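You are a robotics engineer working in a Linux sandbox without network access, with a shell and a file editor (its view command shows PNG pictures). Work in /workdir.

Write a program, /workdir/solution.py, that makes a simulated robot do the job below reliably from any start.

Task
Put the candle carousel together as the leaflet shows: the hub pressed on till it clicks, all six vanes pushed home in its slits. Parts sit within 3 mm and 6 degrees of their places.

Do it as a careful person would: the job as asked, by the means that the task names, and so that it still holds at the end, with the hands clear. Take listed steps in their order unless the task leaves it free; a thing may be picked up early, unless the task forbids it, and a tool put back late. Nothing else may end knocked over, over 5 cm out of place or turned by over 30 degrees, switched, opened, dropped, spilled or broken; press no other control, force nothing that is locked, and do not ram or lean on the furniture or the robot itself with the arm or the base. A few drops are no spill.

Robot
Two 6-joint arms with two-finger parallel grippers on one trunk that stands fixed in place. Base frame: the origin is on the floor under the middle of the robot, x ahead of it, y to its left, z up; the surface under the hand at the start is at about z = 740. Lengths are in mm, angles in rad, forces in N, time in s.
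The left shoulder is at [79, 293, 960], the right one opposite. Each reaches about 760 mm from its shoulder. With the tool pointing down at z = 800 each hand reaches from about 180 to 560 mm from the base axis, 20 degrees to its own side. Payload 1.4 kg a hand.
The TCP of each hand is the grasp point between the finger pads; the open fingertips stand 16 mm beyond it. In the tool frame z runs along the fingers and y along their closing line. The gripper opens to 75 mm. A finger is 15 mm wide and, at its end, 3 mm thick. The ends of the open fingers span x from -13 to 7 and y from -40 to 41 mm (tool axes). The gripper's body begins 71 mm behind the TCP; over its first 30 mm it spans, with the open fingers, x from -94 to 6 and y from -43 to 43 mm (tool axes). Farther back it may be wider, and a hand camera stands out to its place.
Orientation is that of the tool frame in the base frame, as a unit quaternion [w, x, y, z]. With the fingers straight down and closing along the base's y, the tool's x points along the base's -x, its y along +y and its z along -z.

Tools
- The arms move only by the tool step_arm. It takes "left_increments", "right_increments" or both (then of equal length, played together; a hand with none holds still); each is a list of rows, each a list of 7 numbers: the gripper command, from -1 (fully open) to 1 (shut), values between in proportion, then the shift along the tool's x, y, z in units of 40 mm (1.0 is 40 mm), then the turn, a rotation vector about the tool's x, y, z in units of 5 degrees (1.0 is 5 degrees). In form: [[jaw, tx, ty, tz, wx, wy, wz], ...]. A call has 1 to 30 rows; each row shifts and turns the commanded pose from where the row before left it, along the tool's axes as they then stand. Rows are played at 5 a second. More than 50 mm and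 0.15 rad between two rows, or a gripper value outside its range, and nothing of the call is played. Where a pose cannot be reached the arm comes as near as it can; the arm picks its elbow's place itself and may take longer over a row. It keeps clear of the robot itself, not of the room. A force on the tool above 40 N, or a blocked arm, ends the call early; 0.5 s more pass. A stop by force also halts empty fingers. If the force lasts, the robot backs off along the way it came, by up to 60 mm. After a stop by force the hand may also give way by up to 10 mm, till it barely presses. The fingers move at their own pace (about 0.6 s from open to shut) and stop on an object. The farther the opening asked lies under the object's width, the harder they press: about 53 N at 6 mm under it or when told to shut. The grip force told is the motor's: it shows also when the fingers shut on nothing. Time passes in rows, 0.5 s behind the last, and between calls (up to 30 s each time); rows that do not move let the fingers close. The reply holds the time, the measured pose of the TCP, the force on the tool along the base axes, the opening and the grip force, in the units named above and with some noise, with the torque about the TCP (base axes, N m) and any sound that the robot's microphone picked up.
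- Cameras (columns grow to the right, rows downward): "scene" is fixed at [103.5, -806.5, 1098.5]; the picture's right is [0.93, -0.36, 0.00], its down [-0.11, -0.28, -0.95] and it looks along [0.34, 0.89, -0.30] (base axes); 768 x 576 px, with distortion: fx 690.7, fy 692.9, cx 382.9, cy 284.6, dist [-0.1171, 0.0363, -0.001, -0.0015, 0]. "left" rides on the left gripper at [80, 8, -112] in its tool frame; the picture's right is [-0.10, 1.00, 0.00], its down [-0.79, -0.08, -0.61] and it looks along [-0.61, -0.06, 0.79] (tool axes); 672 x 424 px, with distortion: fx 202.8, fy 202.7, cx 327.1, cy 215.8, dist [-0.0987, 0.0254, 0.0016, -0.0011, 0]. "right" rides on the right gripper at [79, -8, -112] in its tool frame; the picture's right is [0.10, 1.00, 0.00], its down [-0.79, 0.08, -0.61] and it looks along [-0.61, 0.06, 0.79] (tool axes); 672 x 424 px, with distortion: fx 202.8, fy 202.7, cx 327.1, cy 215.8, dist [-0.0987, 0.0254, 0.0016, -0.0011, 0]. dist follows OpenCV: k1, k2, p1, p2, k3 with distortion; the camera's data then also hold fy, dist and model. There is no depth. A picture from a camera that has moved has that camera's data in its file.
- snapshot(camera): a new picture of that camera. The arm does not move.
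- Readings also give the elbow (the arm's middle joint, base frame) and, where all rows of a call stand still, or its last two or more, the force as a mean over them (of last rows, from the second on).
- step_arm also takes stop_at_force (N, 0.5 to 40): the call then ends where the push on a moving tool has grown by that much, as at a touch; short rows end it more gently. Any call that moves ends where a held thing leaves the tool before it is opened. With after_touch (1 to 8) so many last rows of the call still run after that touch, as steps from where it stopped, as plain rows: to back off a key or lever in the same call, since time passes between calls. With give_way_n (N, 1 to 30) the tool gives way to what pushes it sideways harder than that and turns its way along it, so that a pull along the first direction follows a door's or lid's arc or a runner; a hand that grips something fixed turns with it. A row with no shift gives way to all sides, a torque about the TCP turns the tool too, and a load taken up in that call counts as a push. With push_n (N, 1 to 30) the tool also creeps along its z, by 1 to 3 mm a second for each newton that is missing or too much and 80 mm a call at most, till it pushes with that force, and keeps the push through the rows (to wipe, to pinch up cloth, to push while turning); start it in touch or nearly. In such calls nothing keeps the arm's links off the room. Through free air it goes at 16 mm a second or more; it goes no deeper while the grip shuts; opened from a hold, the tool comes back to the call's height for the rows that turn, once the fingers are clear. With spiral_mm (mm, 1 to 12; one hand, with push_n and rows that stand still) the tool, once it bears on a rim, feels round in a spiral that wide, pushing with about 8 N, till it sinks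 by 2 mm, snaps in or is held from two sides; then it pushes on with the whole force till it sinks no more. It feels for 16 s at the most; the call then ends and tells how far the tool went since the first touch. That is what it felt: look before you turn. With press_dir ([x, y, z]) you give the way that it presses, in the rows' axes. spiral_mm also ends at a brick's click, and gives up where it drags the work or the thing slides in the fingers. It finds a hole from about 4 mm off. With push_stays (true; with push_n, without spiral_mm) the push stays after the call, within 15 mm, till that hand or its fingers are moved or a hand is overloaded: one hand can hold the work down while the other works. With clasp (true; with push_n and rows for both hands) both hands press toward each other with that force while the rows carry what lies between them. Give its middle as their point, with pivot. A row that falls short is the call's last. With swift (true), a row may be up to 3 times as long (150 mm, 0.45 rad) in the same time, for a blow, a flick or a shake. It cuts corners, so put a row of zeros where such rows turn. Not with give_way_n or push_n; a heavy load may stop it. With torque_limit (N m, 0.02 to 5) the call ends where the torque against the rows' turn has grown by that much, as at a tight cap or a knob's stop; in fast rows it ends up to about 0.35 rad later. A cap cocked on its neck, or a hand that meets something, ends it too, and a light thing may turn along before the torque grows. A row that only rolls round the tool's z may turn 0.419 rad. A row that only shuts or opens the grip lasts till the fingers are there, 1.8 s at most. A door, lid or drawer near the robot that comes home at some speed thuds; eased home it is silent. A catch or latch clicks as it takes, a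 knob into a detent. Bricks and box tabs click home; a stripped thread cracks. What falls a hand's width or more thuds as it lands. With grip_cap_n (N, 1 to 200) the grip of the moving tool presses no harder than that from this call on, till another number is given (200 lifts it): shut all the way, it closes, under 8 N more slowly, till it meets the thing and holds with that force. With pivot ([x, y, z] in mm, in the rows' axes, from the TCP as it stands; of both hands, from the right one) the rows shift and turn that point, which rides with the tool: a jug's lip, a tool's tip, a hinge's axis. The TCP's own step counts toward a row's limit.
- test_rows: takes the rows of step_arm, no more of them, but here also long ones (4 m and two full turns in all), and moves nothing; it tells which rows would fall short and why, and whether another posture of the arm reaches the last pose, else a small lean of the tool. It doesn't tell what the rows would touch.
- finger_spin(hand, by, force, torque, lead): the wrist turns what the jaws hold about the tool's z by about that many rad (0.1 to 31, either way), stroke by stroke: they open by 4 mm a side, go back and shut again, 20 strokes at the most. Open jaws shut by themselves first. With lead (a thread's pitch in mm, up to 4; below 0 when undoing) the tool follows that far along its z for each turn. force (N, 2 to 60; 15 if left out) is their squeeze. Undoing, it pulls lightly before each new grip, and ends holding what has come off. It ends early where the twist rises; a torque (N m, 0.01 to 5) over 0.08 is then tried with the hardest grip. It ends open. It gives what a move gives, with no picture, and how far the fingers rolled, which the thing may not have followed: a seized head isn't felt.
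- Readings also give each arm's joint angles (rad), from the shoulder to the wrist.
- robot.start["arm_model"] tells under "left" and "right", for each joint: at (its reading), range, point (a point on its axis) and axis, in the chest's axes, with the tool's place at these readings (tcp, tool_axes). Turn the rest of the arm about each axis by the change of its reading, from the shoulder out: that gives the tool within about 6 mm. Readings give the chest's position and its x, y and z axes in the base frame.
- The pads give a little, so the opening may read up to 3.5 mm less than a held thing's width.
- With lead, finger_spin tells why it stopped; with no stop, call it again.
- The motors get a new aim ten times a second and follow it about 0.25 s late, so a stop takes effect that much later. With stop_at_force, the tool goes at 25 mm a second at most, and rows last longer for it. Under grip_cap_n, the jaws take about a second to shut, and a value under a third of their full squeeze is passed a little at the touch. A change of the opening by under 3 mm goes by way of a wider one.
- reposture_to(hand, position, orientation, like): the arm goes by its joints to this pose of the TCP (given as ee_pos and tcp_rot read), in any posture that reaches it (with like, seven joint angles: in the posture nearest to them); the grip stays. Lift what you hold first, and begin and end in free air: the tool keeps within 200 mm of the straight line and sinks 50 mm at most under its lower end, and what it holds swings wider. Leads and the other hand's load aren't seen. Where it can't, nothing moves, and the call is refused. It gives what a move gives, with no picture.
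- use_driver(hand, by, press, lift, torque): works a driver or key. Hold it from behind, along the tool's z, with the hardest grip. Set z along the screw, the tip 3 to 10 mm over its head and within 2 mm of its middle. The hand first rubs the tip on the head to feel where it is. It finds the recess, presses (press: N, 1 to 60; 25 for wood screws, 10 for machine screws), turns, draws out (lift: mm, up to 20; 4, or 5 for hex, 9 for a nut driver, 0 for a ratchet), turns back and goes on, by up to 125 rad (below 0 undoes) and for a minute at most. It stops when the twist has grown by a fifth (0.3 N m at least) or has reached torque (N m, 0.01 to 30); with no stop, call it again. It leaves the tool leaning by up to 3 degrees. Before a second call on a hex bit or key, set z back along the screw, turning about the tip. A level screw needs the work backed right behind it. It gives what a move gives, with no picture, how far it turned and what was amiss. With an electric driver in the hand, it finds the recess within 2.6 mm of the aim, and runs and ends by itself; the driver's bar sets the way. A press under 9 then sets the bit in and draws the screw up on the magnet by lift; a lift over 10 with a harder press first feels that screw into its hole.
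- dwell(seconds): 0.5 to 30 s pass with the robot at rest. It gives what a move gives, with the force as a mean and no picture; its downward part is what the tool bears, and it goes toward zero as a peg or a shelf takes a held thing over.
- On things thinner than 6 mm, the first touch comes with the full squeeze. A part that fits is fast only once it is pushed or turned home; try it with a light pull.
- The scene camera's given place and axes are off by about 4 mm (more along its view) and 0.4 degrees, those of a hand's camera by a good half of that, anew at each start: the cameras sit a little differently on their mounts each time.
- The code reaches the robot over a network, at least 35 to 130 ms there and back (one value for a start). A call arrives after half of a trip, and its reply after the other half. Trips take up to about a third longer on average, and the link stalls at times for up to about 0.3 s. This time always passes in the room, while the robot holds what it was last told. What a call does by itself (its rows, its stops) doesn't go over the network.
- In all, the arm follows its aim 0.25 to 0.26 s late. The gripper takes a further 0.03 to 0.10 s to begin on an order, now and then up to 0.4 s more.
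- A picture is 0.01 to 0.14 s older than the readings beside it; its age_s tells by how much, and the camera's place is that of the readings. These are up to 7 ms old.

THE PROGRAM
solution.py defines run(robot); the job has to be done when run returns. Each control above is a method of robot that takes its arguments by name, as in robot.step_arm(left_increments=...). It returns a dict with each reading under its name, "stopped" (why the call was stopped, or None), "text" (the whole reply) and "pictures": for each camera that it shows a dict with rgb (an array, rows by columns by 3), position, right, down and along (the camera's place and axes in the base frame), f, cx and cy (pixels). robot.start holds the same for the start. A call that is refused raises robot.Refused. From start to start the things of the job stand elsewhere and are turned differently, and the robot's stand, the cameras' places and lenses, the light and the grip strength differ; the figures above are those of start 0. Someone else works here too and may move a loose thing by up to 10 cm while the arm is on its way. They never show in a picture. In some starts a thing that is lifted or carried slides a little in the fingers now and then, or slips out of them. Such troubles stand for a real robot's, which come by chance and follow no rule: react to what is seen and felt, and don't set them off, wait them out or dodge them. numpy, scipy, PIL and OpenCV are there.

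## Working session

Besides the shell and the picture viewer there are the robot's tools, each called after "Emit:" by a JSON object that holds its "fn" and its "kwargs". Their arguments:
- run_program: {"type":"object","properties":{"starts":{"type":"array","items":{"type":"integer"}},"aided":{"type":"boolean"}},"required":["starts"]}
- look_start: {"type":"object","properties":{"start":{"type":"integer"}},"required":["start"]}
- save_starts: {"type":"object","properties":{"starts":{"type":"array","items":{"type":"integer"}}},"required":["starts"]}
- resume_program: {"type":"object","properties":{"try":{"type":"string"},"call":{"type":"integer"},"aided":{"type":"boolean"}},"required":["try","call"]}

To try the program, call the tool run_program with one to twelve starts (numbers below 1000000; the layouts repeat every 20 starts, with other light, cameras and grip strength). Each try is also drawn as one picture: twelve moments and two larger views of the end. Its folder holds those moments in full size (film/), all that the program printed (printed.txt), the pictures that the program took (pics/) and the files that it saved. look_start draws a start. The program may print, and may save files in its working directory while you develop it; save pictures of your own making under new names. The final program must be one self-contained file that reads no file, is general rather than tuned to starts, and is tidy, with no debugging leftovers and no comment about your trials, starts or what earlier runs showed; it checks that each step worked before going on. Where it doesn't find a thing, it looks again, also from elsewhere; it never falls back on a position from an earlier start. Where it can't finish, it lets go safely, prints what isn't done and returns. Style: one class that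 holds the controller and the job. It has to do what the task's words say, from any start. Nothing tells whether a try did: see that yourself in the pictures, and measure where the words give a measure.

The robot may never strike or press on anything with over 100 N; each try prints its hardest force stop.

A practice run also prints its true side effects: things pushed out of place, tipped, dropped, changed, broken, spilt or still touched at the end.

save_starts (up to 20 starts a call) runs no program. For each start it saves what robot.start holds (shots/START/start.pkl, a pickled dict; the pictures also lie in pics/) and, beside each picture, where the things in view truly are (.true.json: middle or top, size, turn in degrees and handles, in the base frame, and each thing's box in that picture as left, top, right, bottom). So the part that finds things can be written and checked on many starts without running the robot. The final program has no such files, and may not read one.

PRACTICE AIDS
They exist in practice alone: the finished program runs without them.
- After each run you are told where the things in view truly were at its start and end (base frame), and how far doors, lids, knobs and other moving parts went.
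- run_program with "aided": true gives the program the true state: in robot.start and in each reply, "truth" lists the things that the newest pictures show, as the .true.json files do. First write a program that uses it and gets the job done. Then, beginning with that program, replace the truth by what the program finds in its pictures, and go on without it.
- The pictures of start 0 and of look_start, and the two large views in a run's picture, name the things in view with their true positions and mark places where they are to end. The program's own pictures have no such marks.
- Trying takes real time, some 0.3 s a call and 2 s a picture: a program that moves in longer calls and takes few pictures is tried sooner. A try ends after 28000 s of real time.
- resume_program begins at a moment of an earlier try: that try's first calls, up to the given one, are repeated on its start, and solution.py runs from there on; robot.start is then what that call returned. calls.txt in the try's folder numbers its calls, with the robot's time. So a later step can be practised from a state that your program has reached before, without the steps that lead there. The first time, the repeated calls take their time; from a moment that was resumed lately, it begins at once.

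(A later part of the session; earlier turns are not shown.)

```bash
cd /workdir; cat src/6_job.py
```

```text
    # Choosing

    def best_pose(self, side, options, opening, obstacles):
        """Of (cost, tool poses, result), the merit and result of that which leaves most room at its poses."""
        rated = []
        for cost, poses, result in options:
            postures = [self.posture(side, poses[0])]
            if self.leeway(side, postures[0]) > .04:
                postures += [self.posture(side, T, postures[0]) for T in poses[1:]]
                leeway = min(self.leeway(side, q) for q in postures)
                if leeway > .04:
                    rated.append((min(leeway, .25) / .25 - cost - .08 * length(postures[0][4:] - [np.pi / 2, 0]),
                                  postures, result))
        best = -np.inf, None
        for merit, postures, result in sorted(rated, key=lambda r: -r[0]):
            if merit > best[0]:
                room = min(self.clearance(side, q, opening, obstacles, limit=16) for q in postures)
                if room > 0 and merit + (room - 16) / 8 > best[0]:
                    best = merit + (room - 16) / 8, result
        return best

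    def place_of(self, seat):
        return self.where(seat[0]) @ seat[1]

    def occupant(self, seat):
        return next((name for name, (parent, local) in self.seats.items()
                     if parent == seat[0] and apart(local, seat[1])[0] < 1), None)

    def still_to_swing(self, home):
        """By how much the rotor must turn to bring a slit to the end of the stretch where the right hand can serve it."""
        return wrap(bearing(self.where('base')[:3, 3] - self.arms['right'].links.points[0]) - 90 - bearing(home[:3, 2]))

    def served_slit(self):
        return min(KINDS['vane'].seats, key=lambda seat: abs(self.still_to_swing(self.place_of(seat)) - 38))

    def swung(self, home, share=1):
        """Where a vane's place is after a share of its swing."""
        axis = pose(self.where('hub')[:3, 3])
        return axis @ rz(share * self.still_to_swing(home)) @ inv(axis) @ home

    def choose_seat(self, name, hold, opening):
        """The merit of the best seat for a part on which the tool has a given hold, and that seat."""
        kind, options, other = kind_of(name), [], OPPOSITE[kind_of(name).side]
        seats = [self.served_slit()] if name in VANES else kind.seats
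        for (parent, local), spin in product(seats, kind.turns):
            if not self.occupant((parent, local)):
                home = self.where(parent) @ local @ spin
                poses = [home @ hold, home @ at(0, 0, kind.entry + 22) @ hold, home @ hold @ at(0, 0, -40)]
                if name in VANES:
                    poses.append(self.swung(home) @ hold)
                options.append((0, poses, (parent, local @ spin)))
        obstacles = self.obstacles(kind.side, other, other + ' arm', *(VANES if name in VANES else [name]))
        return self.best_pose(kind.side, options, opening, obstacles)

    def choose_grasp(self, name):
        """The tool's pose on a part that suits both its picking and its placing, and the part's width there."""
        kind, part, best, other = kind_of(name), self.where(name), (-np.inf, None), OPPOSITE[kind_of(name).side]
        obstacles = self.obstacles(kind.side, name, other, other + ' arm')
        for hold, width, cost in sorted(kind.holds, key=lambda h: h[2]):
            if 2 - cost > best[0]:
                options = [(cost, [part @ G, part @ G @ at(0, 0, -50), at(0, 0, 30) @ part @ G], G)
                           for G in (spin @ hold for spin in kind.turns)]
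                merit, grasp = self.best_pose(kind.side, options, width + 20, obstacles)
                if merit + 1 > best[0]:
                    merit += 1 if name in self.seats else self.choose_seat(name, hold, width + 12)[0]
                    best = max(best, (merit, (grasp, width)), key=lambda b: b[0])
        if best[1] is None:
            raise Trouble(f'there is no way to take the {name} to its place')
        return best[1]

    def post_watcher(self, side, point, worker_poses):
        """Sets a free hand where its camera sees a point from another side than the working hand's does."""
        worker = OPPOSITE[side]
        limbs = [limb for T in worker_poses for limb in self.limbs(worker, self.posture(worker, T, self.arms[worker].q), 60)]
        obstacles, mount = self.obstacles(side) + limbs, self.tree[side + ' camera'][1][:3, 3]
        screens = limbs[:3] + [body for body in obstacles if body.frame in self.seats]
        if 'hub' in self.seats:
            obstacles.append(self.body('sweep', self.where('hub')))
        taken, options, probes = unit(point - self.where(worker + ' camera')[:3, 3]), [], point + box(-5, 5, -5, 5, -5, 5)
        for heading, lean in product(range(-120, 121, 15), (20, 35, 50, 65)):
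            for aside, ahead in ((0, 85), (0, 120), (0, 200), (-120, 30), (120, 30), (-130, 80), (130, 80)):
                T = aim(point, heading, lean) @ at(-45, aside, -ahead)
                eye = apply(T, mount)
                way, hidden = unit(point - eye), cast(screens, eye, unit(probes - eye)).depth < length(probes - eye)
                options.append((length(point - eye) / 100 + 2 * abs(way @ taken) + 2 * hidden.mean() - way[2]
                                + min(apart(T, self.where(side))[0] / 100, .3), T))
        for _, T in sorted(options, key=lambda option: option[0]):
            q = self.posture(side, T)
            if self.leeway(side, q) > .08 and self.clearance(side, q, 75, obstacles, limit=26) > 25:
                self.set_opening(side, 75)
                return self.travel(side, T)
        self.park(side)

    # The steps of the job

    def survey(self):
        """Looks over the table from above till the base and each holder with a part still in it has been seen."""
        missing = {'base'} | {self.tree[name][0] for name in PARTS} & set(HOLDERS)
        for (x, y, heading), side in product(((350, 210, -15), (380, 130, -25), (380, 300, 5), (300, 250, 20)), SIDES):
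            sign, names = (1, ('block', 'base')) if side == 'left' else (-1, ('rest', 'base'))
            if missing & set(names) and not self.held(side):
                self.set_opening(side, 75)
                self.travel(side, aim((x, sign * y, 1020), sign * heading, 18))
                pic = self.snap(side)
                scores = self.study(pic)
                for name in names:
                    if name in missing and (scores.get(name, 0) > .65 or self.find(pic, name)):
                        missing.remove(name)
        if missing:
            raise Trouble(f'the {" and the ".join(sorted(missing))} cannot be found')

    def grip(self, name):
        """Shuts a hand on a part, wherever it is."""
        side, (grasp, width) = kind_of(name).side, self.choose_grasp(name)
        self.make_room(side, [self.where(name) @ grasp @ at(0, 0, back) for back in (0, -50)])
        self.set_opening(side, width + 20)
        self.travel(side, self.where(name) @ grasp @ at(0, 0, -50))
        for back, within in ((22, 2), (0, .7)):
            self.look(side, self.tree[name][0], name)
            self.steer(side, self.where(name) @ grasp @ at(0, 0, -back), within)
        self.set_opening(side, width + 4, 1)
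        self.set_opening(side, 0, 3)
        if not width - 4.5 < self.now[side + '_opening'] < width + 2:
            raise Trouble(f'the fingers have not closed on the {name}')
        local = self.where(name, side)
        local = at(0, -apply(local, grasp[:3, 3])[1], 0) @ local
        self.hang(name, side, local, (.7, .5, .7, 1.5, 1.5, 1.5), inv(local))

    def lift(self, name):
        side = kind_of(name).side
        self.glide(side, at(0, 0, 18) @ self.where(side), 3, load=0)
        self.glide(side, at(0, 0, 14) @ self.where(side))
        self.look(side, name)

    def track(self, name, home, out):
        """The tool's pose when the part that it holds is so far out of its place; the arch first meets the spindle's top."""
        if name == 'arch':
            lean = apply(self.where('spindle'), [0, 0, 176]) - home[:3, 3]
            home = at(*lean[:2] * np.clip((out - 20) / 20, 0, 1), 0) @ home
        return home @ at(0, 0, out) @ self.where(kind_of(name).side, name)

    def standing_out(self, name, home):
        return (inv(home) @ self.where(name))[2, 3]

    def press(self, name, home, out, force):
        side = kind_of(name).side
        self.glide(side, self.track(name, home, out), 3, self.bend(side, -force * home[:3, 2], self.where(name)[:3, 3]))

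    def push(self, name, home, goal):
        """Feeds the held part in till it is so far out, or clicks. It presses harder while it stalls, but lightly on the rim."""
        kind, force, out = kind_of(name), 0, self.standing_out(name, home)
        for _ in range(45):
            if out < goal or name == 'hub' and self.clicked:
                break
            self.press(name, home, max(out - 2.5, goal - 1.5), force)
            before, out = out, self.standing_out(name, home)
            if before - out > 3:
                force = max(force - 2, 0)
            elif before - out < .6:
                if force >= (kind.force if out < kind.depth - 3 else 4):
                    break
                force += 2
        if force:
            self.press(name, home, out, 0)

    def insert(self, name):
        """Brings the held part to a seat and sets it in, under the eyes of both hands. Gives the seat and its place."""
        kind, side = kind_of(name), kind_of(name).side
        watcher = OPPOSITE[side]
        seat = self.choose_seat(name, self.where(side, name), self.now[side + '_opening'] + 12)[1]
        if seat is None:
            raise Trouble(f'the {name} cannot be brought to its place')
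        home = self.place_of(seat)
        poses = [self.track(name, home, out) for out in (kind.entry + 22, 0)]
        if name in VANES:
            poses += [self.track(name, self.swung(home, share), 0) for share in (.5, 1)]
        self.make_room(side, poses)
        self.travel(side, poses[0])
        self.loosen(name)
        self.look(side, seat[0], name)
        self.post_watcher(watcher, apply(self.place_of(seat), kind.first + [0, 0, kind.entry + 3]), poses)
        self.look(watcher, seat[0], name)
        for shift in ((0, 0), (0, 0), (1.2, 0), (-1.2, 0), (0, 1.2), (0, -1.2)):
            self.steer(side, self.track(name, self.place_of(seat), kind.entry + 6), 1.5)
            self.look(side, seat[0], name)
            self.look(watcher, seat[0], name)
            home = self.place_of(seat)
            self.steer(side, self.track(name, home @ at(*shift, 0), kind.entry + 2), .5,
                       apply(self.where(name, side), kind.first), home[:3, 2])
            goal = 6.5 if name in VANES else -3 if name == 'hub' else -1
            self.push(name, home @ at(*shift, 0), goal)
            if name == 'hub' and self.clicked:
                return seat, home
            if 'spindle' in self.seats and name.split()[0] != 'candle':
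                self.loosen('spindle', 1.2 if name in VANES else .5)
            self.loosen(name, .5)
            self.look(side, name)
            self.look(watcher, seat[0], name)
            if self.standing_out(name, self.place_of(seat)) < max(goal, 0) + 3:
                return seat, home
            self.press(name, home, kind.entry + 8, 0)
            self.settle()
            self.loosen(name)
        raise Trouble(f'the {name} does not go in')

    def swing(self, name, home):
        """Turns the rotor by the vane in the hand, so that the next slit comes round. Gives the vane's new place."""
        side, angle = kind_of(name).side, self.still_to_swing(home)
        path = [self.arms[side].q]
        for share in np.linspace(0, 1, 2 + int(abs(angle) / 3))[1:]:
            path.append(self.posture(side, at(0, 0, .5) @ self.track(name, self.swung(home, share), -1.5), path[-1]))
            if self.leeway(side, path[-1]) < 0:
                raise Trouble('the rotor cannot be turned on')
        home = self.swung(home)
        self.drive(side, path[1:], 0)
        self.settle(angle)
        return home

    def finish(self, name, seat, home):
        """Pushes a part that is in its seat home, and lets go of it."""
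        kind, side = kind_of(name), kind_of(name).side
        if name in VANES:
            self.push(name, home, -3.5)
            if any(vane != name and not self.done(vane) for vane in VANES):
                home = self.swing(name, home)
                self.push(name, home, -3)
            self.press(name, home, -1.5, 0)
        else:
            self.push(name, home, -3 if name == 'hub' else -.5)
            seat = seat[0], seat[1] @ rz(0 if name == 'arch' else bearing((inv(self.place_of(seat)) @ self.where(name))[:3, 0]))
        self.seats[name] = seat
        self.hang(name, seat[0], seat[1] @ kind.droop, (.3, .3, 1.5, 1.5, 1.5, 2))
        self.settle()
        self.set_opening(side, self.now[side + '_opening'] + 14, 3)
        self.glide(side, self.where(side) @ at(0, 0, -40), 6)
        self.look(side, seat[0], name)
        self.look(OPPOSITE[side], name)

    def done(self, name):
        if name not in self.seats or name == 'hub' and not self.clicked:
            return False
        miss = inv(self.place_of(self.seats[name])) @ self.where(name)
        return length(miss[:2, 3]) < 2 and miss[2, 3] < 1.5 and miss[2, 2] > np.cos(np.radians(7))

    def assemble(self, name):
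        """Puts a part in its place; one that already stands in its seat is pushed home."""
        if not self.held(kind_of(name).side):
            self.grip(name)
            if name not in self.seats:
                self.lift(name)
        if name in self.seats:
            self.finish(name, self.seats[name], self.place_of(self.seats[name]))
        else:
            self.finish(name, *self.insert(name))

    def next_part(self, tries):
        """The first part in the leaflet's order that needs work, or the vane by which the rotor is turned on for it."""
        wanted = [name for name in PARTS if not self.done(name) and (name not in self.seats or tries[name] < 4)]
        name = self.held('left') or self.held('right') or next(iter(wanted), None)
        if name not in VANES or self.held('right'):
            return name
        near = [vane for vane in wanted if vane in VANES and vane in self.seats
                and -8 < self.still_to_swing(self.place_of(self.seats[vane])) < 68]
        return next(iter(near), None) or self.occupant(self.served_slit()) or next(v for v in VANES if v not in self.seats)

    def inspect(self):
        """Looks at the finished carousel from above with each hand, taking no part's place for granted."""
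        self.settle()
        for name in PARTS[2:]:
            self.doubt(name, (.2, .2, 0, 0, 0, 0) if name == 'hub' else (.3, .3, 1, 1, 1, 1))
        for side, sign in zip(SIDES, (1, -1)):
            self.park(OPPOSITE[side])
            self.set_opening(side, 75)
            self.travel(side, aim(self.where('base')[:3, 3] + [-30, sign * 40, 275], -sign * 35, 25))
            self.look(side, 'base', 'hub', *VANES, 'finial')

    def recover(self):
        """Draws the hands back after a step has gone wrong, and looks again where things are."""
        for side in SIDES:
            name, arm = self.held(side), self.arms[side]
            if name and self.now[side + '_opening'] < 2:
                raise Trouble(f'the {name} is lost')
            if not name:
                self.set_opening(side, max(self.now[side + '_opening'], 37.5 * (1 - arm.jaw)) + 12, 3)
        self.settle()
        self.survey()

    def begin(self):
        for side in SIDES:
            self.fit(self.prepare(self.now['pictures'][side], side), [side])
        self.survey()

    def work(self):
        tries, inspected = dict.fromkeys(PARTS, 0), False
        for _ in range(40):
            name = self.next_part(tries)
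            try:
                if name:
                    tries[name], inspected = tries[name] + 1, False
                    if tries[name] > 6:
                        break
                    self.assemble(name)
                elif inspected:
                    break
                else:
                    inspected = True
                    self.inspect()
            except Trouble as trouble:
                print(f'{name or "inspection"}: {trouble}')
                self.recover()
        for side in SIDES:
            self.park(side)
```

```bash
cd /workdir; cat dev/hooks.py dev/build.py dev/watchdog.py dev/mock.py dev/show.py dev/sub.py dev/resume.py dev/lg.sh; cat /tmp/s.py; ls runs/015_start0 | head -30
```

```text
import pickle, time, base64, zlib, traceback, os
np.set_printoptions(precision=1, suppress=True, linewidth=220)
HALF = dict(base=18, spindle=88, arch=74, finial=19, candle=32, vane=41.5, hub=12, block=11, rest=10)
STATE = None; LIMIT = 1500; OVER = True
def short(n): return n[:2] + (n[-1] if ' ' in n else '')
def six(T): return np.r_[T[:3, 3], np.degrees(rotvec(T[:3, :3]))]
class Wrap:
    def __init__(s, robot, dev): s.r, s.d, s.start, s.Refused = robot, dev, robot.start, getattr(robot, 'Refused', Exception)
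    def step_arm(s, **k):
        s.d.calls += 1; r = s.r.step_arm(**k)
        notes = [l for l in r['text'].split('\n') if l.split(':')[0] not in r or l.startswith('heard') or 'reach' in l]
        if notes or r['stopped']: s.d.say('   NOTE', r['stopped'] or '', notes)
        return r
    def snapshot(s, **k):
        s.d.calls += 1; r = s.r.snapshot(**k); s.d.truth = r.get('truth') or []; return r
class Dev(Carousel):
    KEEP = ('tree', 'mean', 'cov', 'arms', 'seats', 'clicks', 'calls')
    def __init__(s, robot):
        s.calls = 0; s.truth = []; s.t0 = time.time(); s.logf = open('log.txt', 'w'); s.rec = []; s.pushing = None
        w = Wrap(robot, s)
        if STATE:
            st = pickle.loads(zlib.decompress(base64.b64decode(STATE))); now = dict(robot.start); w.start = st.pop('start')
            super().__init__(w); s.__dict__.update(st); s.now.update({k: v for k, v in now.items() if k != 'pictures'})
            s.now.update(st['now'])
        else: super().__init__(w)
        s.start0 = {k: v for k, v in w.start.items() if k != 'pictures'}
        s.start0['pictures'] = {c: {k: v for k, v in p.items() if k != 'rgb'} for c, p in w.start['pictures'].items()}
    def say(s, *a): print(f"[{s.calls} t{s.now['time_s']:.0f}]", *a, file=s.logf, flush=True)
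    def state(s): return {k: v for k, v in s.__dict__.items() if not callable(v) and k not in ('robot', 'forms', 'room', 'logf', 'rec', 't0', 'start0', 'truth', 'now', 'rng')}
    def check(s, tag):
        st = s.state(); st['start'] = s.start0; st['now'] = {k: v for k, v in s.now.items() if k not in ('pictures', 'truth')}
        pickle.dump(st, open(f'ck_{s.calls:04d}_{tag.replace(" ", "")}.pkl', 'wb')); s.say('=====', tag, f'real {time.time() - s.t0:.0f}')
    def grip(s, name): s.check('pick ' + name); s.pushing = name; return super().grip(name)
    def insert(s, name): s.check('place ' + name); s.pushing = name; return super().insert(name)
    def finish(s, name, *a):
        s.check('finish ' + name); super().finish(name, *a)
        s.say('  DONE' if s.done(name) else '  NOTDONE', name, six(inv(s.place_of(s.seats[name])) @ s.where(name)), s.tr())
    def swing(s, name, home): r = super().swing(name, home); s.say('  swing', s.tr()); return r
    def inspect(s):
        s.check('inspect'); super().inspect()
        for n in s.seats: s.say('  insp', n, six(inv(s.place_of(s.seats[n])) @ s.where(n)))
    def recover(s): s.check('recover'); s.say('  TROUBLE', __import__('sys').exc_info()[1], s.tr(True)); return super().recover()
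    def tr(s, every=False):
        t = s.now.get('truth') or []; H = [np.array(x['centre']) for x in t if x['name'].endswith('hub')]
        return ' '.join(f"{x['name'].split()[-1][:2]}{np.array(x['centre']).astype(int)}{x['yaw']:.0f}/{x['tilt']}".replace('  ', ' ') + (f"r{length((x['centre'] - H[0])[:2]):.1f}" if H and x['name'].endswith('vane') and x['centre'][2] > 800 else '')
                        for x in t if every or x['name'].split()[-1] in ('hub', 'arch', (s.pushing or ' x').split()[0]) and x['centre'][2] > 790)
    def push(s, name, home, *a):
        s.ps = (name, home); s.trace = []
        try: return super().push(name, home, *a)
        finally: s.ps = None; s.say('  push', ' '.join(s.trace), s.tr() if name in VANES else '')
    def bend(s, side, force, point): s.lastF = length(force); return super().bend(side, force, point)
    def drive(s, side, path, load=None):
        a = s.arms[side]; q0 = a.q
        try: return super().drive(side, path, load)
        finally:
            s.rec.append(dict(side=side, q0=q0, path=np.array(path), q=a.q, cmd=a.command, load=load, sag=a.sag.copy(), F=s.now[side + '_contact_force'], call=s.calls))
            if getattr(s, 'ps', None):
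                n, home = s.ps; d = (inv(home) @ s.where(n))[:3, 3]
                s.trace.append(f"{d[2]:.1f}/{length(d[:2]):.1f}" + (f'@{s.lastF:.0f}' if s.lastF else ''))
    def steer(s, side, T, within, point=(0, 0, 0), *a):
        c = s.calls; super().steer(side, T, within, point, *a)
        s.say('  steer', s.calls - c, apply(s.where(side), point) - apply(T, point), f'{apart(s.where(side), T)[1]:.1f}deg')
    def travel(s, side, goal):
        super().travel(side, goal); T = s.where(side); z = T[:3, 2]
        s.say('  travel', side, T[:3, 3], f'head {bearing(z):.0f} lean {np.degrees(np.arccos(-z[2])):.0f} leeway {s.leeway(side, s.arms[side].q):.2f}')
    def fit(s, pic, names):
        m = super().fit(pic, names); s.match = m; s.first = getattr(s, 'first', None) or m; return m
    def find(s, pic, name, *a):
        r = super().find(pic, name, *a); s.say('  find', name, r, six(s.where(name)) if r else ''); return r
    def study(s, pic):
        s.first = None; before = s.belief(); r = super().study(pic)
        txt = ' '.join(f"{short(n)}:{k}/{v * 100:.0f}" for n, (k, v) in sorted(s.first.items()) if k >= 12)
        s.say('  look', pic['camera'][0], txt, ' '.join('LOST:' + short(n) for n, v in r.items() if v < MATCH), s.rel())
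        pickle.dump(dict(pic={k: v for k, v in pic.items() if k not in ('rgb', 'image', 'shares')}, before=before, after=s.belief(), arms=s.arms, truth=s.truth,
                         now={k: v for k, v in s.now.items() if k not in ('pictures', 'truth', 'text')}), open(f'lk_{s.calls:04d}.pkl', 'wb'))
        return r
    def rel(s):
        n = s.held('left') or s.held('right') or s.pushing
        if not n or n not in s.known() or 'base' not in s.tree: return ''
        k = n.split()[0]; est = apply(s.where(n, 'base'), [0, 0, HALF[k]]); out = f'| {short(n)} {est}'
        B = [t for t in s.truth if t['name'].endswith('base')]; P = [t for t in s.truth if t['name'].endswith(k)]
        if B and P:
            B = inv(at(*B[0]['centre']) @ rz(B[0]['yaw']) @ at(0, 0, -18))
            if (B @ s.where('base'))[0, 0] < 0: B = rz(180) @ B
            t = min(P, key=lambda t: length(apply(B, t['centre']) - est)); out += f" true{apply(B, t['centre']) - est} tilt{t['tilt']}"
        return out
def run(robot):
    off = _watchdog(LIMIT); c = None
    try: c = Dev(robot); script(c)
    except BaseException as e:
        print(traceback.format_exc()[-700:] if not isinstance(e, Trouble) else f'TROUBLE {e}')
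        if c: c.say('EXC', repr(e))
    finally:
        off()
        if c: c.check('end'); pickle.dump(c.rec, open('rec.pkl', 'wb')); print('calls', c.calls, 'sim', c.now['time_s'], 'real', round(time.time() - c.t0))
import glob,sys,os
# build.py [script.py]  -> solution.py ; with a script: dev build with hooks
src=''.join(open(f).read() for f in sorted(glob.glob('/workdir/src/*.py')))
open('/workdir/dev/sol.py','w').write(src)
if len(sys.argv)>1:
    if sys.argv[1]=='lib': sys.exit()
    src+=open('/workdir/dev/watchdog.py').read()+open('/workdir/dev/hooks.py').read()
    for a in sys.argv[1:]: src+='\n'+(open(a).read() if os.path.exists(a) else a)+'\n'
open('/workdir/solution.py','w').write(src)

def _watchdog(seconds):
    import signal, threading, os, sys
    def bell(*_): raise KeyboardInterrupt('watchdog')
    try: signal.signal(signal.SIGALRM, bell); signal.alarm(seconds)
    except Exception as e: print('no alarm', e)
    def kill(): print('watchdog kill', flush=True); os._exit(3)
    t = threading.Timer(seconds + 60, kill); t.daemon = True; t.start()
    def off():
        t.cancel()
        try: signal.alarm(0)
        except Exception: pass
    return off
# kinematic mock: plans and motions only
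import sys,pickle,time,traceback; sys.path.insert(0,'/workdir/dev')
from sol import *; from truthlib import truth,start
np.set_printoptions(precision=0,suppress=True,linewidth=190)
HALF=dict(base=18,block=11,rest=10)
class M(Carousel):
    def __init__(s,i):
        class R: pass
        R.start=start(i); super().__init__(R); s.D=truth(i); s.t=0; s.out=[]; s.low=99; s.parks=0
    def send(s,side,commands,rest):
        a=s.arms[side]; s.t+=.2*(len(commands)+rest)+.6
        if len(commands): a.command=commands[-1]; s.read_joints(side,a.command)
        h=s.held(side); w=getattr(s,'w',0)
        s.now[side+'_opening']=max(37.5*(1-a.jaw),w-1 if a.jaw==1 else 0)
        if h=='hub' and s.where('hub')[2,3]<911.5 and s.where('hub')[2,3]>900 and length(s.where('hub','base')[:2,3])<2: s.clicked=True
    def bend(s,*a): return 0
    def choose_grasp(s,name):
        r=super().choose_grasp(name); s.w=r[1]; return r
    def best_pose(s,*a,**k):
        r=super().best_pose(*a,**k); s.merit=r[0]; return r
    def snap(s,side): return None
    def study(s,pic): return {n:1 for n in s.known()}
    def fit(s,*a): return {}
    def prepare(s,*a): return None
    def find(s,pic,n,*a):
        t=s.D[n][0]; s.hang(n,None,at(*t['centre'])@rz(t['yaw'])@at(0,0,-HALF[n]),np.zeros(6)); return True
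    def finish(s,name,*a): s.note(kind_of(name).side,f'm{s.merit:.1f}'); return super().finish(name,*a)
    def note(s,side,x=''):
        z=s.where(side)[:3,2]; s.out.append(f'{side[0]}{bearing(z):.0f}/{np.degrees(np.arccos(-z[2])):.0f}{x}')
    def grip(s,n,*a): s.out.append('|'+n[:2]); super().grip(n,*a)
    def travel(s,side,T):
        if T is PARKING[side]: s.out.append('P')
        return super().travel(side,T)
    def post_watcher(s,side,point,*a):
        super().post_watcher(side,point,*a); e=s.where(side+" camera")[:3,3]-point; s.out.append(f'w{length(e):.0f}@{bearing(e):.0f}^{np.degrees(np.arcsin(e[2]/length(e))):.0f}')
if __name__=='__main__':
  for i in eval(sys.argv[1]):
    t=time.time(); m=M(i)
    try:
        m.survey()
        for n in (eval(sys.argv[2]) if len(sys.argv)>2 else PARTS): m.assemble(n); assert m.done(n)
        for s in SIDES: m.park(s)
    except Trouble as e: m.out.append('TROUBLE '+str(e))
    print(i,f'{time.time()-t:.0f}s sim{m.t:.0f}',' '.join(m.out),flush=True)
import cv2,numpy as np
def overlay(c,pic,names=None,sc=2,crop=None):
    e=c.edges(pic,names or c.known()); im=pic['rgb'][...,::-1]; crop=crop or [0,0,im.shape[1],im.shape[0]]
    im=cv2.resize(np.ascontiguousarray(im[crop[1]:crop[3],crop[0]:crop[2]]),None,fx=sc,fy=sc,interpolation=cv2.INTER_CUBIC)
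    for p in (e.uv-crop[:2]+.5)*sc-.5: cv2.circle(im,(int(p[0]*16),int(p[1]*16)),14,(0,255,0),-1,cv2.LINE_AA,4)
    return im
import pickle,sys,glob
sys.path.insert(0,'/workdir/dev')
def load(run,call,when='after'):
    import sol
    st=pickle.load(open(sorted(glob.glob(run+'/ck_*.pkl'))[0],'rb'))
    class R: start=st['start']
    c=load.c=getattr(load,'c',None) or sol.Carousel(R)
    d=pickle.load(open(f'{run}/lk_{call:04d}.pkl','rb')); c.revert(d[when]); c.arms=d['arms']; c.now.update(d['now']); side=d['pic']['camera'].split()[0]
    k=sorted(glob.glob(run+"/lk_*.pkl")).index(f"{run}/lk_{call:04d}.pkl"); f=sorted([x for x in glob.glob(run+"/pics/*.png") if "/000_" not in x],key=lambda x:int(x.split("/")[-1].split("_")[0]))[k:]
    pic=c.prepare({**d['pic'],'rgb':cv2.imread(f[0])[...,::-1].copy()},side); c.truth=d['truth']
    return c,pic
def ck(f):
    import sol
    st=pickle.load(open(f,'rb'))
    class R: start=st.pop('start')
    c=sol.Carousel(R); now=st.pop('now'); c.__dict__.update(st); c.now.update(now); return c
if __name__=='__main__':
    # show.py run scale cols raw(0/1/2) call[:name[:w:h]]...
    from sol import *
    run,sc,cols,raw=sys.argv[1],float(sys.argv[2]),int(sys.argv[3]),int(sys.argv[4]); ims=[]
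    for a in sys.argv[5:]:
        a=a.split(':'); c,pic=load(run,int(a[0])); crop=None
        if len(a)>1:
            n=a[1].replace('_',' '); w,h=map(int,a[2:4]) if len(a)>2 else (200,150)
            p=project(pic,apply(c.where(n,pic['camera']),c.forms[n.split()[0]].centre if n not in SIDES else [0,0,0])).astype(int)
            x,y=np.clip(p[0]-w//2,0,672-w),np.clip(p[1]-h//2,0,424-h); crop=[x,y,x+w,y+h]
        for names in [[c.known()+list(SIDES)],[['base_']],[['base_'],c.known()+list(SIDES)]][raw]:
            im=overlay(c,pic,names,sc,crop); cv2.putText(im,a[0],(3,14),0,.5,(0,255,255),1); ims.append(im)
    H=max(i.shape[0] for i in ims);W=max(i.shape[1] for i in ims); ims=[np.pad(i,((0,H-i.shape[0]),(0,W-i.shape[1]),(0,0))) for i in ims]
    while len(ims)%cols: ims.append(0*ims[0])
    cv2.imwrite('/workdir/v/m.png',np.vstack([np.hstack(ims[i:i+cols]) for i in range(0,len(ims),cols)]))
import glob
def sub(old,new,count=1):
    hits=[f for f in sorted(glob.glob('/workdir/src/*.py'))+['/workdir/dev/hooks.py'] if __import__('os').path.exists(f) and old in open(f).read()]
    assert len(hits)==1,(hits,old[:80])
    s=open(hits[0]).read(); assert count==0 or s.count(old)==count,(s.count(old),old[:80])
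    open(hits[0],'w').write(s.replace(old,new))
def method(name,text):
    """replace a whole method (or top-level def) by new text"""
    import re
    for f in sorted(glob.glob('/workdir/src/*.py')):
        s=open(f).read(); m=re.search(r'^( *)def '+name+r'\(',s,re.M)
        if m:
            ind=len(m.group(1)); e=re.compile(r'^ {0,%d}[^ \n)]'%ind,re.M).search(s,s.index('\n',m.start()))
            end=e.start() if e else len(s)
            open(f,'w').write(s[:m.start()]+(text.strip('\n')+('\n\n' if ind else '\n\n\n') if text.strip() else '')+s[end:]); return
    raise KeyError(name)
# resume.py ck_file script.py -> dev build that starts from that checkpoint
import sys,zlib,base64,os
s=base64.b64encode(zlib.compress(open(sys.argv[1],'rb').read())).decode()
open('/tmp/state.py','w').write(f"STATE = '{s}'\n"); os.system('python3 /workdir/dev/build.py /tmp/state.py '+' '.join(sys.argv[2:]))
#!/bin/bash
# lg.sh run [drop-regex] : compact log
sed -E "s/ (${2:-bl|re|fi|ca[12]}):[0-9]+\/[0-9]+//g; s/ +/ /g; s/\[ /[/g" runs/$1/log.txt | cut -c1-230
LIMIT = 2300
def probe(c):
    s = 'left'; arm = c.arms[s]; rng = np.random.default_rng(1); out = []; T0 = forward(arm.links, arm.command)[0]
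    R = c.limbs('right', c.arms['right'].q, 32); P = c.where('right')[:3, 3]; t0 = time.time()
    for k in range(3000):
        if len(out) >= 110 or time.time() - t0 > 200: break
        end = aim(P + [0, 0, 70] + rng.normal(size=3) * 50, rng.uniform(-110, 70), rng.uniform(15, 80))
        d = unit(np.array([0, 1, .5]) + rng.normal(size=3) * .6)
        qs = [inverse(arm.links, pose(d * u) @ end, arm.links.rest) for u in np.arange(260, -1, -4.)]
        ok = [q is not None and slack(arm.links, q) > .08 for q in qs]; sel = []
        for q, o in zip(qs, ok):
            if o:
                g = c.clearance(s, q, 75, R, None, 200)
                if g < 95: sel.append(q)
                if g < -10 or len(sel) == 29: break
            elif sel: break
        if len(sel) < 15 or c.clearance(s, sel[0], 75, R, None, 200) < 80: continue
        T = T0; rows = []
        for q in sel:
            U = forward(arm.links, q)[0]; step, T = inv(T) @ U, U
            rows.append(np.r_[-1, step[:3, 3] / 40, np.degrees(rotvec(step[:3, :3])) / 5].tolist())
        try: r = c.robot.r.test_rows(left_increments=rows)
        except Exception as e: r = dict(text=repr(e))
        out.append((sel, r['text']))
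    pickle.dump(dict(out=out, right=c.arms['right'].q, cmd=c.arms['right'].command), open('probe.pkl', 'wb')); c.say('probe', len(out), out[0][1][:300])
def script(c):
    for n in VANES: c.hang(n, 'rest', at(*HOMES[n][1:]) @ FLAT, KINDS['vane'].play, inv(FLAT))
    name = 'hub'; s = 'left'; c.ps = None
    seat = min((('spindle', at(0, 0, 164) @ rz(60 * k)) for k in range(6)), key=lambda x: apart(c.where('spindle') @ x[1], c.where('hub'))[1])
    c.look('left'); home = c.place_of(seat); c.steer(s, c.track(name, home, 14), .5); c.push(name, home, -3); c.finish(name, seat, home)
    holds = KINDS['vane'].holds; KINDS['vane'].holds = [(inv(FLAT) @ aim((19, 0, 0), 180, 30) @ at(0, 0, -10), 32, 0)]
    c.swung = lambda home, share=1: home; c.swing = lambda name, home: home
    name = 'vane 1'; r = 'right'; c.grip(name); c.lift(name); seat, home = c.insert(name); c.push(name, home, -3); c.press(name, home, -.5, 0)
    c.park(s); c.check('probe'); probe(c)
    try:
        K = min(range(6), key=lambda k: abs(bearing((c.where('hub') @ slit(k))[:3, 0]) + 81))
        G = rz(60 * K) @ aim((0, 0, 20), -30, 50) @ at(0, 0, -8)
        c.set_opening(s, 66); c.travel(s, c.where('hub') @ G @ at(0, 0, -45))
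        for back in (25, 0): c.look(s); c.steer(s, c.where('hub') @ G @ at(0, 0, -back), .7)
        c.set_opening(s, 52, 1); c.set_opening(s, 0, 3); c.say(c.now['left_opening'], c.tr())
        TL = c.where(s); way = -home[:3, 2]; P = c.where('hub')[:3, 3] + [0, 0, 12]
        for f in (3, 6, 10, 14, 18, 22, 26, 29, 22, 14, 7, 2, 0):
            c.glide(r, c.track(name, home, 0), load=c.bend(r, f * way, P))
            c.glide(s, TL, load=c.bend(s, -f * way, P))
            c.say('F', f, round(c.standing_out(name, home), 1), c.now['right_contact_force'], c.now['left_contact_force'], c.tr())
        for o in (2, 4, 6, 8, 4, 1):
            c.press(name, home, o, 0); c.say('pull', o, c.tr())
    except Trouble as e: c.say('exp', e)
    c.set_opening(s, 62, 3)
    try: c.glide(s, c.where(s) @ at(0, 0, -40), 6)
    except Trouble as e: c.say('exp', e)
    c.park(s); c.loosen(name); c.settle(); c.look(r)
    c.finish(name, seat, c.place_of(seat))
    KINDS['vane'].holds = holds; del c.swung, c.swing
    c.work()
calls.txt
ck_0390_finishhub.pkl
ck_0394_pickvane1.pkl
ck_0409_placevane1.pkl
ck_0434_probe.pkl
ck_0484_finishvane1.pkl
ck_0494_pickvane1.pkl
ck_0502_finishvane1.pkl
ck_0510_pickvane2.pkl
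ck_0520_placevane2.pkl
ck_0554_finishvane2.pkl
ck_0566_pickvane3.pkl
ck_0579_placevane3.pkl
ck_0597_finishvane3.pkl
ck_0609_pickvane4.pkl
ck_0621_placevane4.pkl
ck_0637_finishvane4.pkl
ck_0656_pickvane4.pkl
ck_0668_finishvane4.pkl
ck_0678_pickvane5.pkl
ck_0690_placevane5.pkl
ck_0730_finishvane5.pkl
ck_0741_pickvane6.pkl
ck_0754_placevane6.pkl
ck_0778_finishvane6.pkl
ck_0792_pickvane1.pkl
ck_0800_finishvane1.pkl
ck_0813_pickvane2.pkl
ck_0821_finishvane2.pkl
ck_0834_pickvane3.pkl
```

View /workdir/start0/pics/000_scene.png

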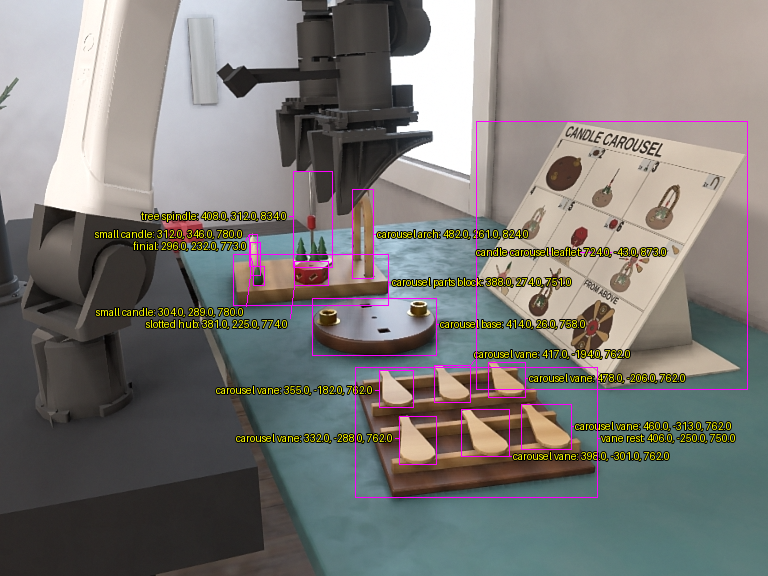

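```bash
cd /workdir; bash dev/lg.sh 015_start0 'bl|re|fi|ca[12]|ba|ar|sp' | awk '/pick vane 2/{p=1} p' | head -90
```

```text
[510 t786] ===== pick vane 2 real 599
[511 t794] travel right [410.8 -209.3 821.6] head 55 lean 1 leeway 0.69
[512 t794] look r va2:58/91 va3:59/92 va4:54/62 va5:75/88 va6:46/90 | va2 [219.2 27.7 22. ] true[-1.2 2.1 -0. ] tilt0
[513 t796] steer 1 [-1. 0.7 0.7] 0.3deg
[514 t796] look r va2:63/88 va3:43/90 va4:60/66 va5:65/89 va6:47/91 | va2 [219.2 27.7 22. ] true[-1.2 2.1 -0. ] tilt0
[515 t799] steer 1 [-0.6 -0.3 -0.3] 0.3deg
[520 t805] look r va2:77/89 va3:57/92 va4:58/66 va5:64/89 va6:47/88 | va2 [219.1 27.6 50.6] true[-1.1 2.2 0.4] tilt0
[520 t805] ===== place vane 2 real 624
[521 t810] travel right [378.6 -70.5 931.8] head -16 lean 35 leeway 0.74
[522 t810] look r hu:50/75 va1:24/93 va2:74/93 va3:34/91 | va2 [85.2 -16.9 182.2] true[0.5 0.2 0.8] tilt35
[526 t822] travel left [486.8 110.1 1013.6] head -30 lean 20 leeway 0.11
[527 t822] look l hu:99/88 va1:26/93 va2:14/79 va3:15/91 va6:12/89 | va2 [85.6 -17.5 182.8] true[0. 0.9 -0.8] tilt35
[528 t824] steer 1 [1.1 -0.4 -0. ] 0.3deg
[529 t824] look r hu:55/67 va1:34/93 va2:83/89 va3:29/90 | va2 [69.9 -9.4 183.2] true[-0.4 0.8 -0.2] tilt35
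[530 t824] look l hu:98/88 va1:27/93 va2:15/74 va3:16/92 va6:12/45 | va2 [70. -9.4 183.2] true[-0.4 0.8 -0.2] tilt35
[536 t831] steer 6 [0.3 -0.1 0.2] 0.1deg
[540 t836] push 11.4/2.5 9.5/1.8 7.8/1.3 5.3/1.0 ar[415 27 825]83/1 va[453 -10 920]-48/34r53.1 va[401 -31 924]-105/35r62.1 hu[417 29 923]-106/2
[541 t836] look r hu:63/77 va1:36/93 va2:74/91 va3:23/90 | va2 [58.2 -6.9 183.8] true[-0. 1. 0.2] tilt35
[542 t836] look l hu:98/88 va1:27/93 va2:13/58 va3:16/91 | va2 [58.3 -6.8 183.8] true[-0.2 0.9 0.2] tilt35
[544 t840] steer 1 [-0.2 1. 1.1] 0.5deg
[545 t840] look r hu:61/75 va1:32/93 va2:79/91 va3:29/90 | va2 [68.8 -12. 184.7] true[-0. 1.3 0.3] tilt34
[546 t840] look l hu:98/89 va1:27/93 va2:15/71 va3:16/91 va6:12/47 | va2 [68.9 -12. 184.9] true[-0.1 1.3 0.1] tilt34
[548 t844] steer 2 [0.2 0.2 -0. ] 0.2deg
[552 t848] push 11.4/0.4 9.2/0.1 7.1/0.7 5.3/1.2 ar[415 26 824]84/1 va[452 -13 919]-49/35r53.8 va[400 -30 923]-106/34r59.2 hu[416 27 923]-106/1
[553 t848] look r hu:64/78 va1:38/93 va2:69/89 va3:24/88 | va2 [57.3 -7.5 183.3] true[-0. 0.5 -0.3] tilt34
[554 t848] look l hu:96/90 va1:27/93 va3:16/78 | va2 [57.5 -7.7 183.5] true[-0.2 0.6 -0.5] tilt34
[554 t848] ===== finish vane 2 real 717
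[558 t853] push 2.8/0.7 -0.5/0.3 -3.0/0.5 -4.0/0.4 ar[415 27 825]84/1 va[452 -9 920]-49/34r53.1 va[402 -21 923]-105/34r52.9 hu[416 30 923]-106/2
[559 t858] swing ar[414 26 824]83/0 va[467 35 920]9/35r52.6 va[450 -13 924]-47/33r53.2 hu[415 27 923]-49/0
[561 t860] push -0.1/0.4 -4.3/0.2@2 ar[414 27 825]83/1 va[465 38 920]9/34r52.8 va[449 -10 923]-46/33r53.1 hu[413 29 923]-48/1
[565 t865] look r hu:94/88 va1:30/93 va2:66/91 va3:25/91 | va2 [34.8 42.5 179.4] true[0.1 1. 0.6] tilt35
[566 t865] look l hu:97/90 va1:49/92 va2:26/93 va3:16/91 va4:13/90 va5:12/88 | va2 [34.7 43. 179.6] true[0.2 0.6 0.4] tilt35
[566 t865] DONE vane 2 [-0. -0. 0.8 2.9 2.9 0.1] ar[415 26 824]83/1 va[469 36 919]10/35r53.0 va[453 -14 920]-48/35r53.8 hu[417 26 923]-48/1
[566 t865] ===== pick vane 3 real 756
[567 t872] travel right [471.3 -224. 824. ] head 1 lean 0 leeway 0.54
[568 t872] look r va3:57/90 va4:46/77 va5:55/71 va6:54/89 | va3 [224. 90.1 22. ] true[-1.5 1.7 0. ] tilt0
[570 t876] steer 2 [0.6 0.2 0.2] 0.1deg
[571 t876] look r va3:63/90 va4:47/86 va5:60/69 va6:60/89 | va3 [224. 90.1 22. ] true[-1.5 1.7 0. ] tilt0
[574 t880] steer 3 [-0.4 0.2 -0.9] 0.3deg
[579 t886] look r va3:76/88 va4:48/85 va5:58/60 va6:57/90 | va3 [224. 90.1 47.7] true[-1.5 1.6 0.3] tilt0
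[579 t886] ===== place vane 3 real 786
[580 t893] travel right [377.7 -67.2 933.4] head -19 lean 34 leeway 0.67
[581 t893] look r hu:52/74 va2:25/94 va3:73/92 | va3 [82.4 -17. 184. ] true[0.2 1. 0. ] tilt34
[585 t902] travel left [487.9 108.6 1017.4] head -29 lean 20 leeway 0.11
[586 t902] look l hu:99/90 va1:48/92 va2:28/93 va3:16/72 va6:12/76 | va3 [82.7 -17.3 184.3] true[-0.1 1.3 -0.3] tilt34
[587 t905] steer 1 [0.6 0. 0.6] 0.6deg
[588 t905] look r hu:57/71 va2:31/93 va3:85/89 | va3 [68.8 -10. 183.7] true[0.7 1.4 0.3] tilt34
[589 t905] look l hu:99/89 va1:48/92 va2:28/93 va3:14/66 | va3 [68.8 -10. 183.7] true[0.7 1.4 0.3] tilt34
[591 t908] steer 2 [-0. 0.8 -0.2] 0.2deg
[595 t912] push 11.3/0.2 9.5/0.6 7.0/0.3 4.7/0.7 ar[415 26 824]83/1 va[469 36 919]10/35r53.0 va[452 -14 920]-48/35r53.2 va[399 -28 923]-107/34r56.9 hu[417 26 923]-48/1
[596 t912] look r hu:66/78 va2:37/92 va3:68/90 | va3 [55.3 -8.4 182.5] true[0.2 0.1 0.5] tilt34
[597 t912] look l hu:99/89 va1:48/92 va2:28/93 | va3 [55.4 -8.6 182.4] true[0.1 0.3 0.6] tilt34
[597 t912] ===== finish vane 3 real 844
[602 t919] push 2.3/1.3 0.8/0.7 -1.0/0.9 -2.5/0.6 -5.1/0.6 ar[416 28 826]84/3 va[471 41 918]8/34r52.6 va[452 -9 920]-52/33r53.4 va[402 -19 924]-107/34r54.7 hu[419 33 923]-49/3
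[603 t924] swing ar[414 27 825]83/1 va[429 80 919]71/34r53.8 va[465 40 920]11/34r54.1 va[450 -10 924]-47/33r54.5 hu[412 29 924]13/1
[604 t925] push -4.9/0.9 ar[414 27 824]83/1 va[430 79 919]71/35r53.8 va[465 39 920]11/34r53.2 va[450 -10 923]-47/33r53.0 hu[413 28 923]13/1
[608 t930] look r hu:95/87 va2:35/91 va3:71/91 | va3 [34.8 44.3 178.4] true[-0. 1.3 -0.4] tilt34
[609 t930] look l hu:90/90 va1:61/92 va2:50/89 va3:26/93 va4:13/90 | va3 [34.2 44.7 178.3] true[0.5 0.8 -0.3] tilt34
[609 t930] DONE vane 3 [0. 0.2 0.7 4.1 2.8 -0.1] ar[416 26 824]83/2 va[436 77 919]71/37r53.5 va[472 37 918]11/36r53.2 va[455 -14 918]-49/34r53.2 hu[420 26 923]13/2
[609 t930] ===== pick vane 4 real 880
[610 t936] travel right [324. -303.2 822.4] head 65 lean 0 leeway 0.78
[611 t936] look r va4:60/91 va5:47/91 va6:49/86 | va4 [322.4 -46.1 22.1] true[-0.7 3. -0.1] tilt0
[613 t940] steer 2 [-1.8 0.5 1.4] 0.4deg
[614 t940] look r va4:63/91 va5:41/85 va6:45/86 | va4 [322.4 -46.1 22.1] true[-0.7 3. -0.1] tilt0
[616 t943] steer 2 [-0.4 -0.2 -0.3] 0.2deg
[621 t949] look r va4:61/87 va5:55/91 va6:47/85 | va4 [322.6 -46. 52. ] true[0.1 3. -1. ] tilt4
[621 t949] ===== place vane 4 real 904
[622 t954] travel right [384.9 -67.3 929. ] head -19 lean 33 leeway 0.67
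[623 t954] look r hu:42/82 va3:27/92 va4:87/90 | va4 [82.9 -8.5 177.6] true[0.7 0.6 0.4] tilt34
[624 t958] travel left [488.6 108.8 1016.2] head -29 lean 21 leeway 0.12
[625 t958] look l hu:93/90 va1:61/91 va2:49/92 va3:26/93 va4:16/54 va6:12/31 | va4 [83. -8.4 177.8] true[0.6 0.6 0.2] tilt34
[626 t961] steer 1 [0.3 0.3 -1.2] 0.7deg
[627 t961] look r hu:60/78 va3:36/92 va4:77/91 | va4 [68.2 -8.1 181.5] true[0.1 1.3 0.5] tilt34
[628 t961] look l hu:93/90 va1:61/90 va2:49/92 va3:26/93 va4:14/73 va6:12/29 | va4 [68.3 -8.1 181.7] true[0. 1.4 0.3] tilt34
[631 t965] steer 3 [0.5 0.5 -0.3] 0.1deg
[635 t969] push 11.6/0.8 9.2/0.1 7.1/0.4 5.5/0.4 ar[417 26 824]84/2 va[438 77 918]70/37r54.1 va[403 -29 924]-106/33r57.6 va[472 36 918]9/36r53.0 va[454 -14 918]-51/34r52.5 hu[420 26 923]12/2
[636 t969] look r hu:61/74 va3:45/93 va4:65/90 | va4 [55.8 -5.5 183.1] true[0.1 1.3 0.9] tilt33
[637 t969] look l hu:93/89 va1:63/90 va2:48/91 va3:27/93 va4:14/68 | va4 [55.8 -5.5 183.1] true[0.1 1.3 0.9] tilt33
[637 t969] ===== finish vane 4 real 955
[646 t980] push 4.8/0.6 3.4/0.3 1.8/0.6 -0.4/0.7 -1.9/0.4 -3.2/0.5 -3.4/0.4 -5.2/0.9@2 -4.2/0.6 ar[418 29 827]84/3 va[441 83 916]68/37r53.5 va[405 -20 924]-106/33r55.7 va[475 41 917]8/34r53.6 va[455 -8 920]-53/32r52.6 hu[422 33 92
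[647 t985] swing ar[414 27 824]83/1 va[377 68 920]131/36r53.8 va[452 -12 926]-46/33r55.9 va[429 79 920]71/35r53.5 va[465 40 921]11/34r53.4 hu[413 28 925]73/1
[648 t986] push -4.4/3.4 ar[414 26 824]83/1 va[376 67 918]132/35r53.1 va[451 -13 924]-46/33r56.6 va[428 79 919]72/34r53.5 va[464 39 920]11/34r53.2 hu[412 28 923]74/1
[655 t995] look r hu:95/90 va1:16/85 va3:25/93 va4:65/91 | va4 [33.6 45.5 177.8] true[-0. 0.9 0.2] tilt34
[656 t995] look l hu:84/90 va1:59/89 va2:61/89 va3:50/90 va4:26/93 va5:12/90 | va4 [33.6 46. 178. ] true[-0. 0.4 -0. ] tilt34
[656 t995] NOTDONE vane 4 [0.1 0. 1.7 4.6 3. 0.3] ar[416 26 824]83/1 va[382 65 920]133/36r53.8 va[456 -13 918]-47/34r53.8 va[434 78 919]73/37r54.1 va[471 39 918]13/36r53.6 hu[419 26 923]75/2
[656 t995] ===== pick vane 4 real 1011
[657 t998] travel right [445.2 -49.2 966.8] head 51 lean 35 leeway 0.38
[658 t998] look r hu:87/89 va1:16/85 va3:25/93 va4:52/92 | va4 [33.7 46.1 177.9] true[-0.1 0.3 0.1] tilt34
[659 t1001] steer 1 [-1.4 -2.2 0.9] 0.3deg
[660 t1001] look r hu:95/88 va1:13/53 va3:25/93 va4:53/89 | va4 [33.7 46.2 177.8] true[-0.1 0.3 0.2] tilt34
```

```bash
cd /workdir; ls runs/015_start0/ | grep -v -E '^(ck|lk)_' ; ls runs/015_start0/film; tail -5 runs/015_start0/calls.txt; ls runs/015_start0/ck_* | tail -12
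```

```text
calls.txt
film
film.png
log.txt
pics
printed.txt
probe.pkl
rec.pkl
solution.py
00_532s.png
01_594s.png
02_662s.png
03_735s.png
04_818s.png
05_907s.png
06_959s.png
07_1064s.png
08_1180s.png
09_1308s.png
10_1451s.png
11_1540s.png
1088 1525.9 s snapshot
1089 1531.0 s step_arm
1090 1535.3 s step_arm
1091 1535.4 s snapshot
1092 1540.3 s step_arm
runs/015_start0/ck_0880_pickfinial.pkl
runs/015_start0/ck_0891_placefinial.pkl
runs/015_start0/ck_0923_finishfinial.pkl
runs/015_start0/ck_0935_inspect.pkl
runs/015_start0/ck_0941_pickvane3.pkl
runs/015_start0/ck_0948_finishvane3.pkl
runs/015_start0/ck_0961_pickvane4.pkl
runs/015_start0/ck_0972_finishvane4.pkl
runs/015_start0/ck_0985_pickvane5.pkl
runs/015_start0/ck_0994_finishvane5.pkl
runs/015_start0/ck_1001_inspect.pkl
runs/015_start0/ck_1008_end.pkl
```

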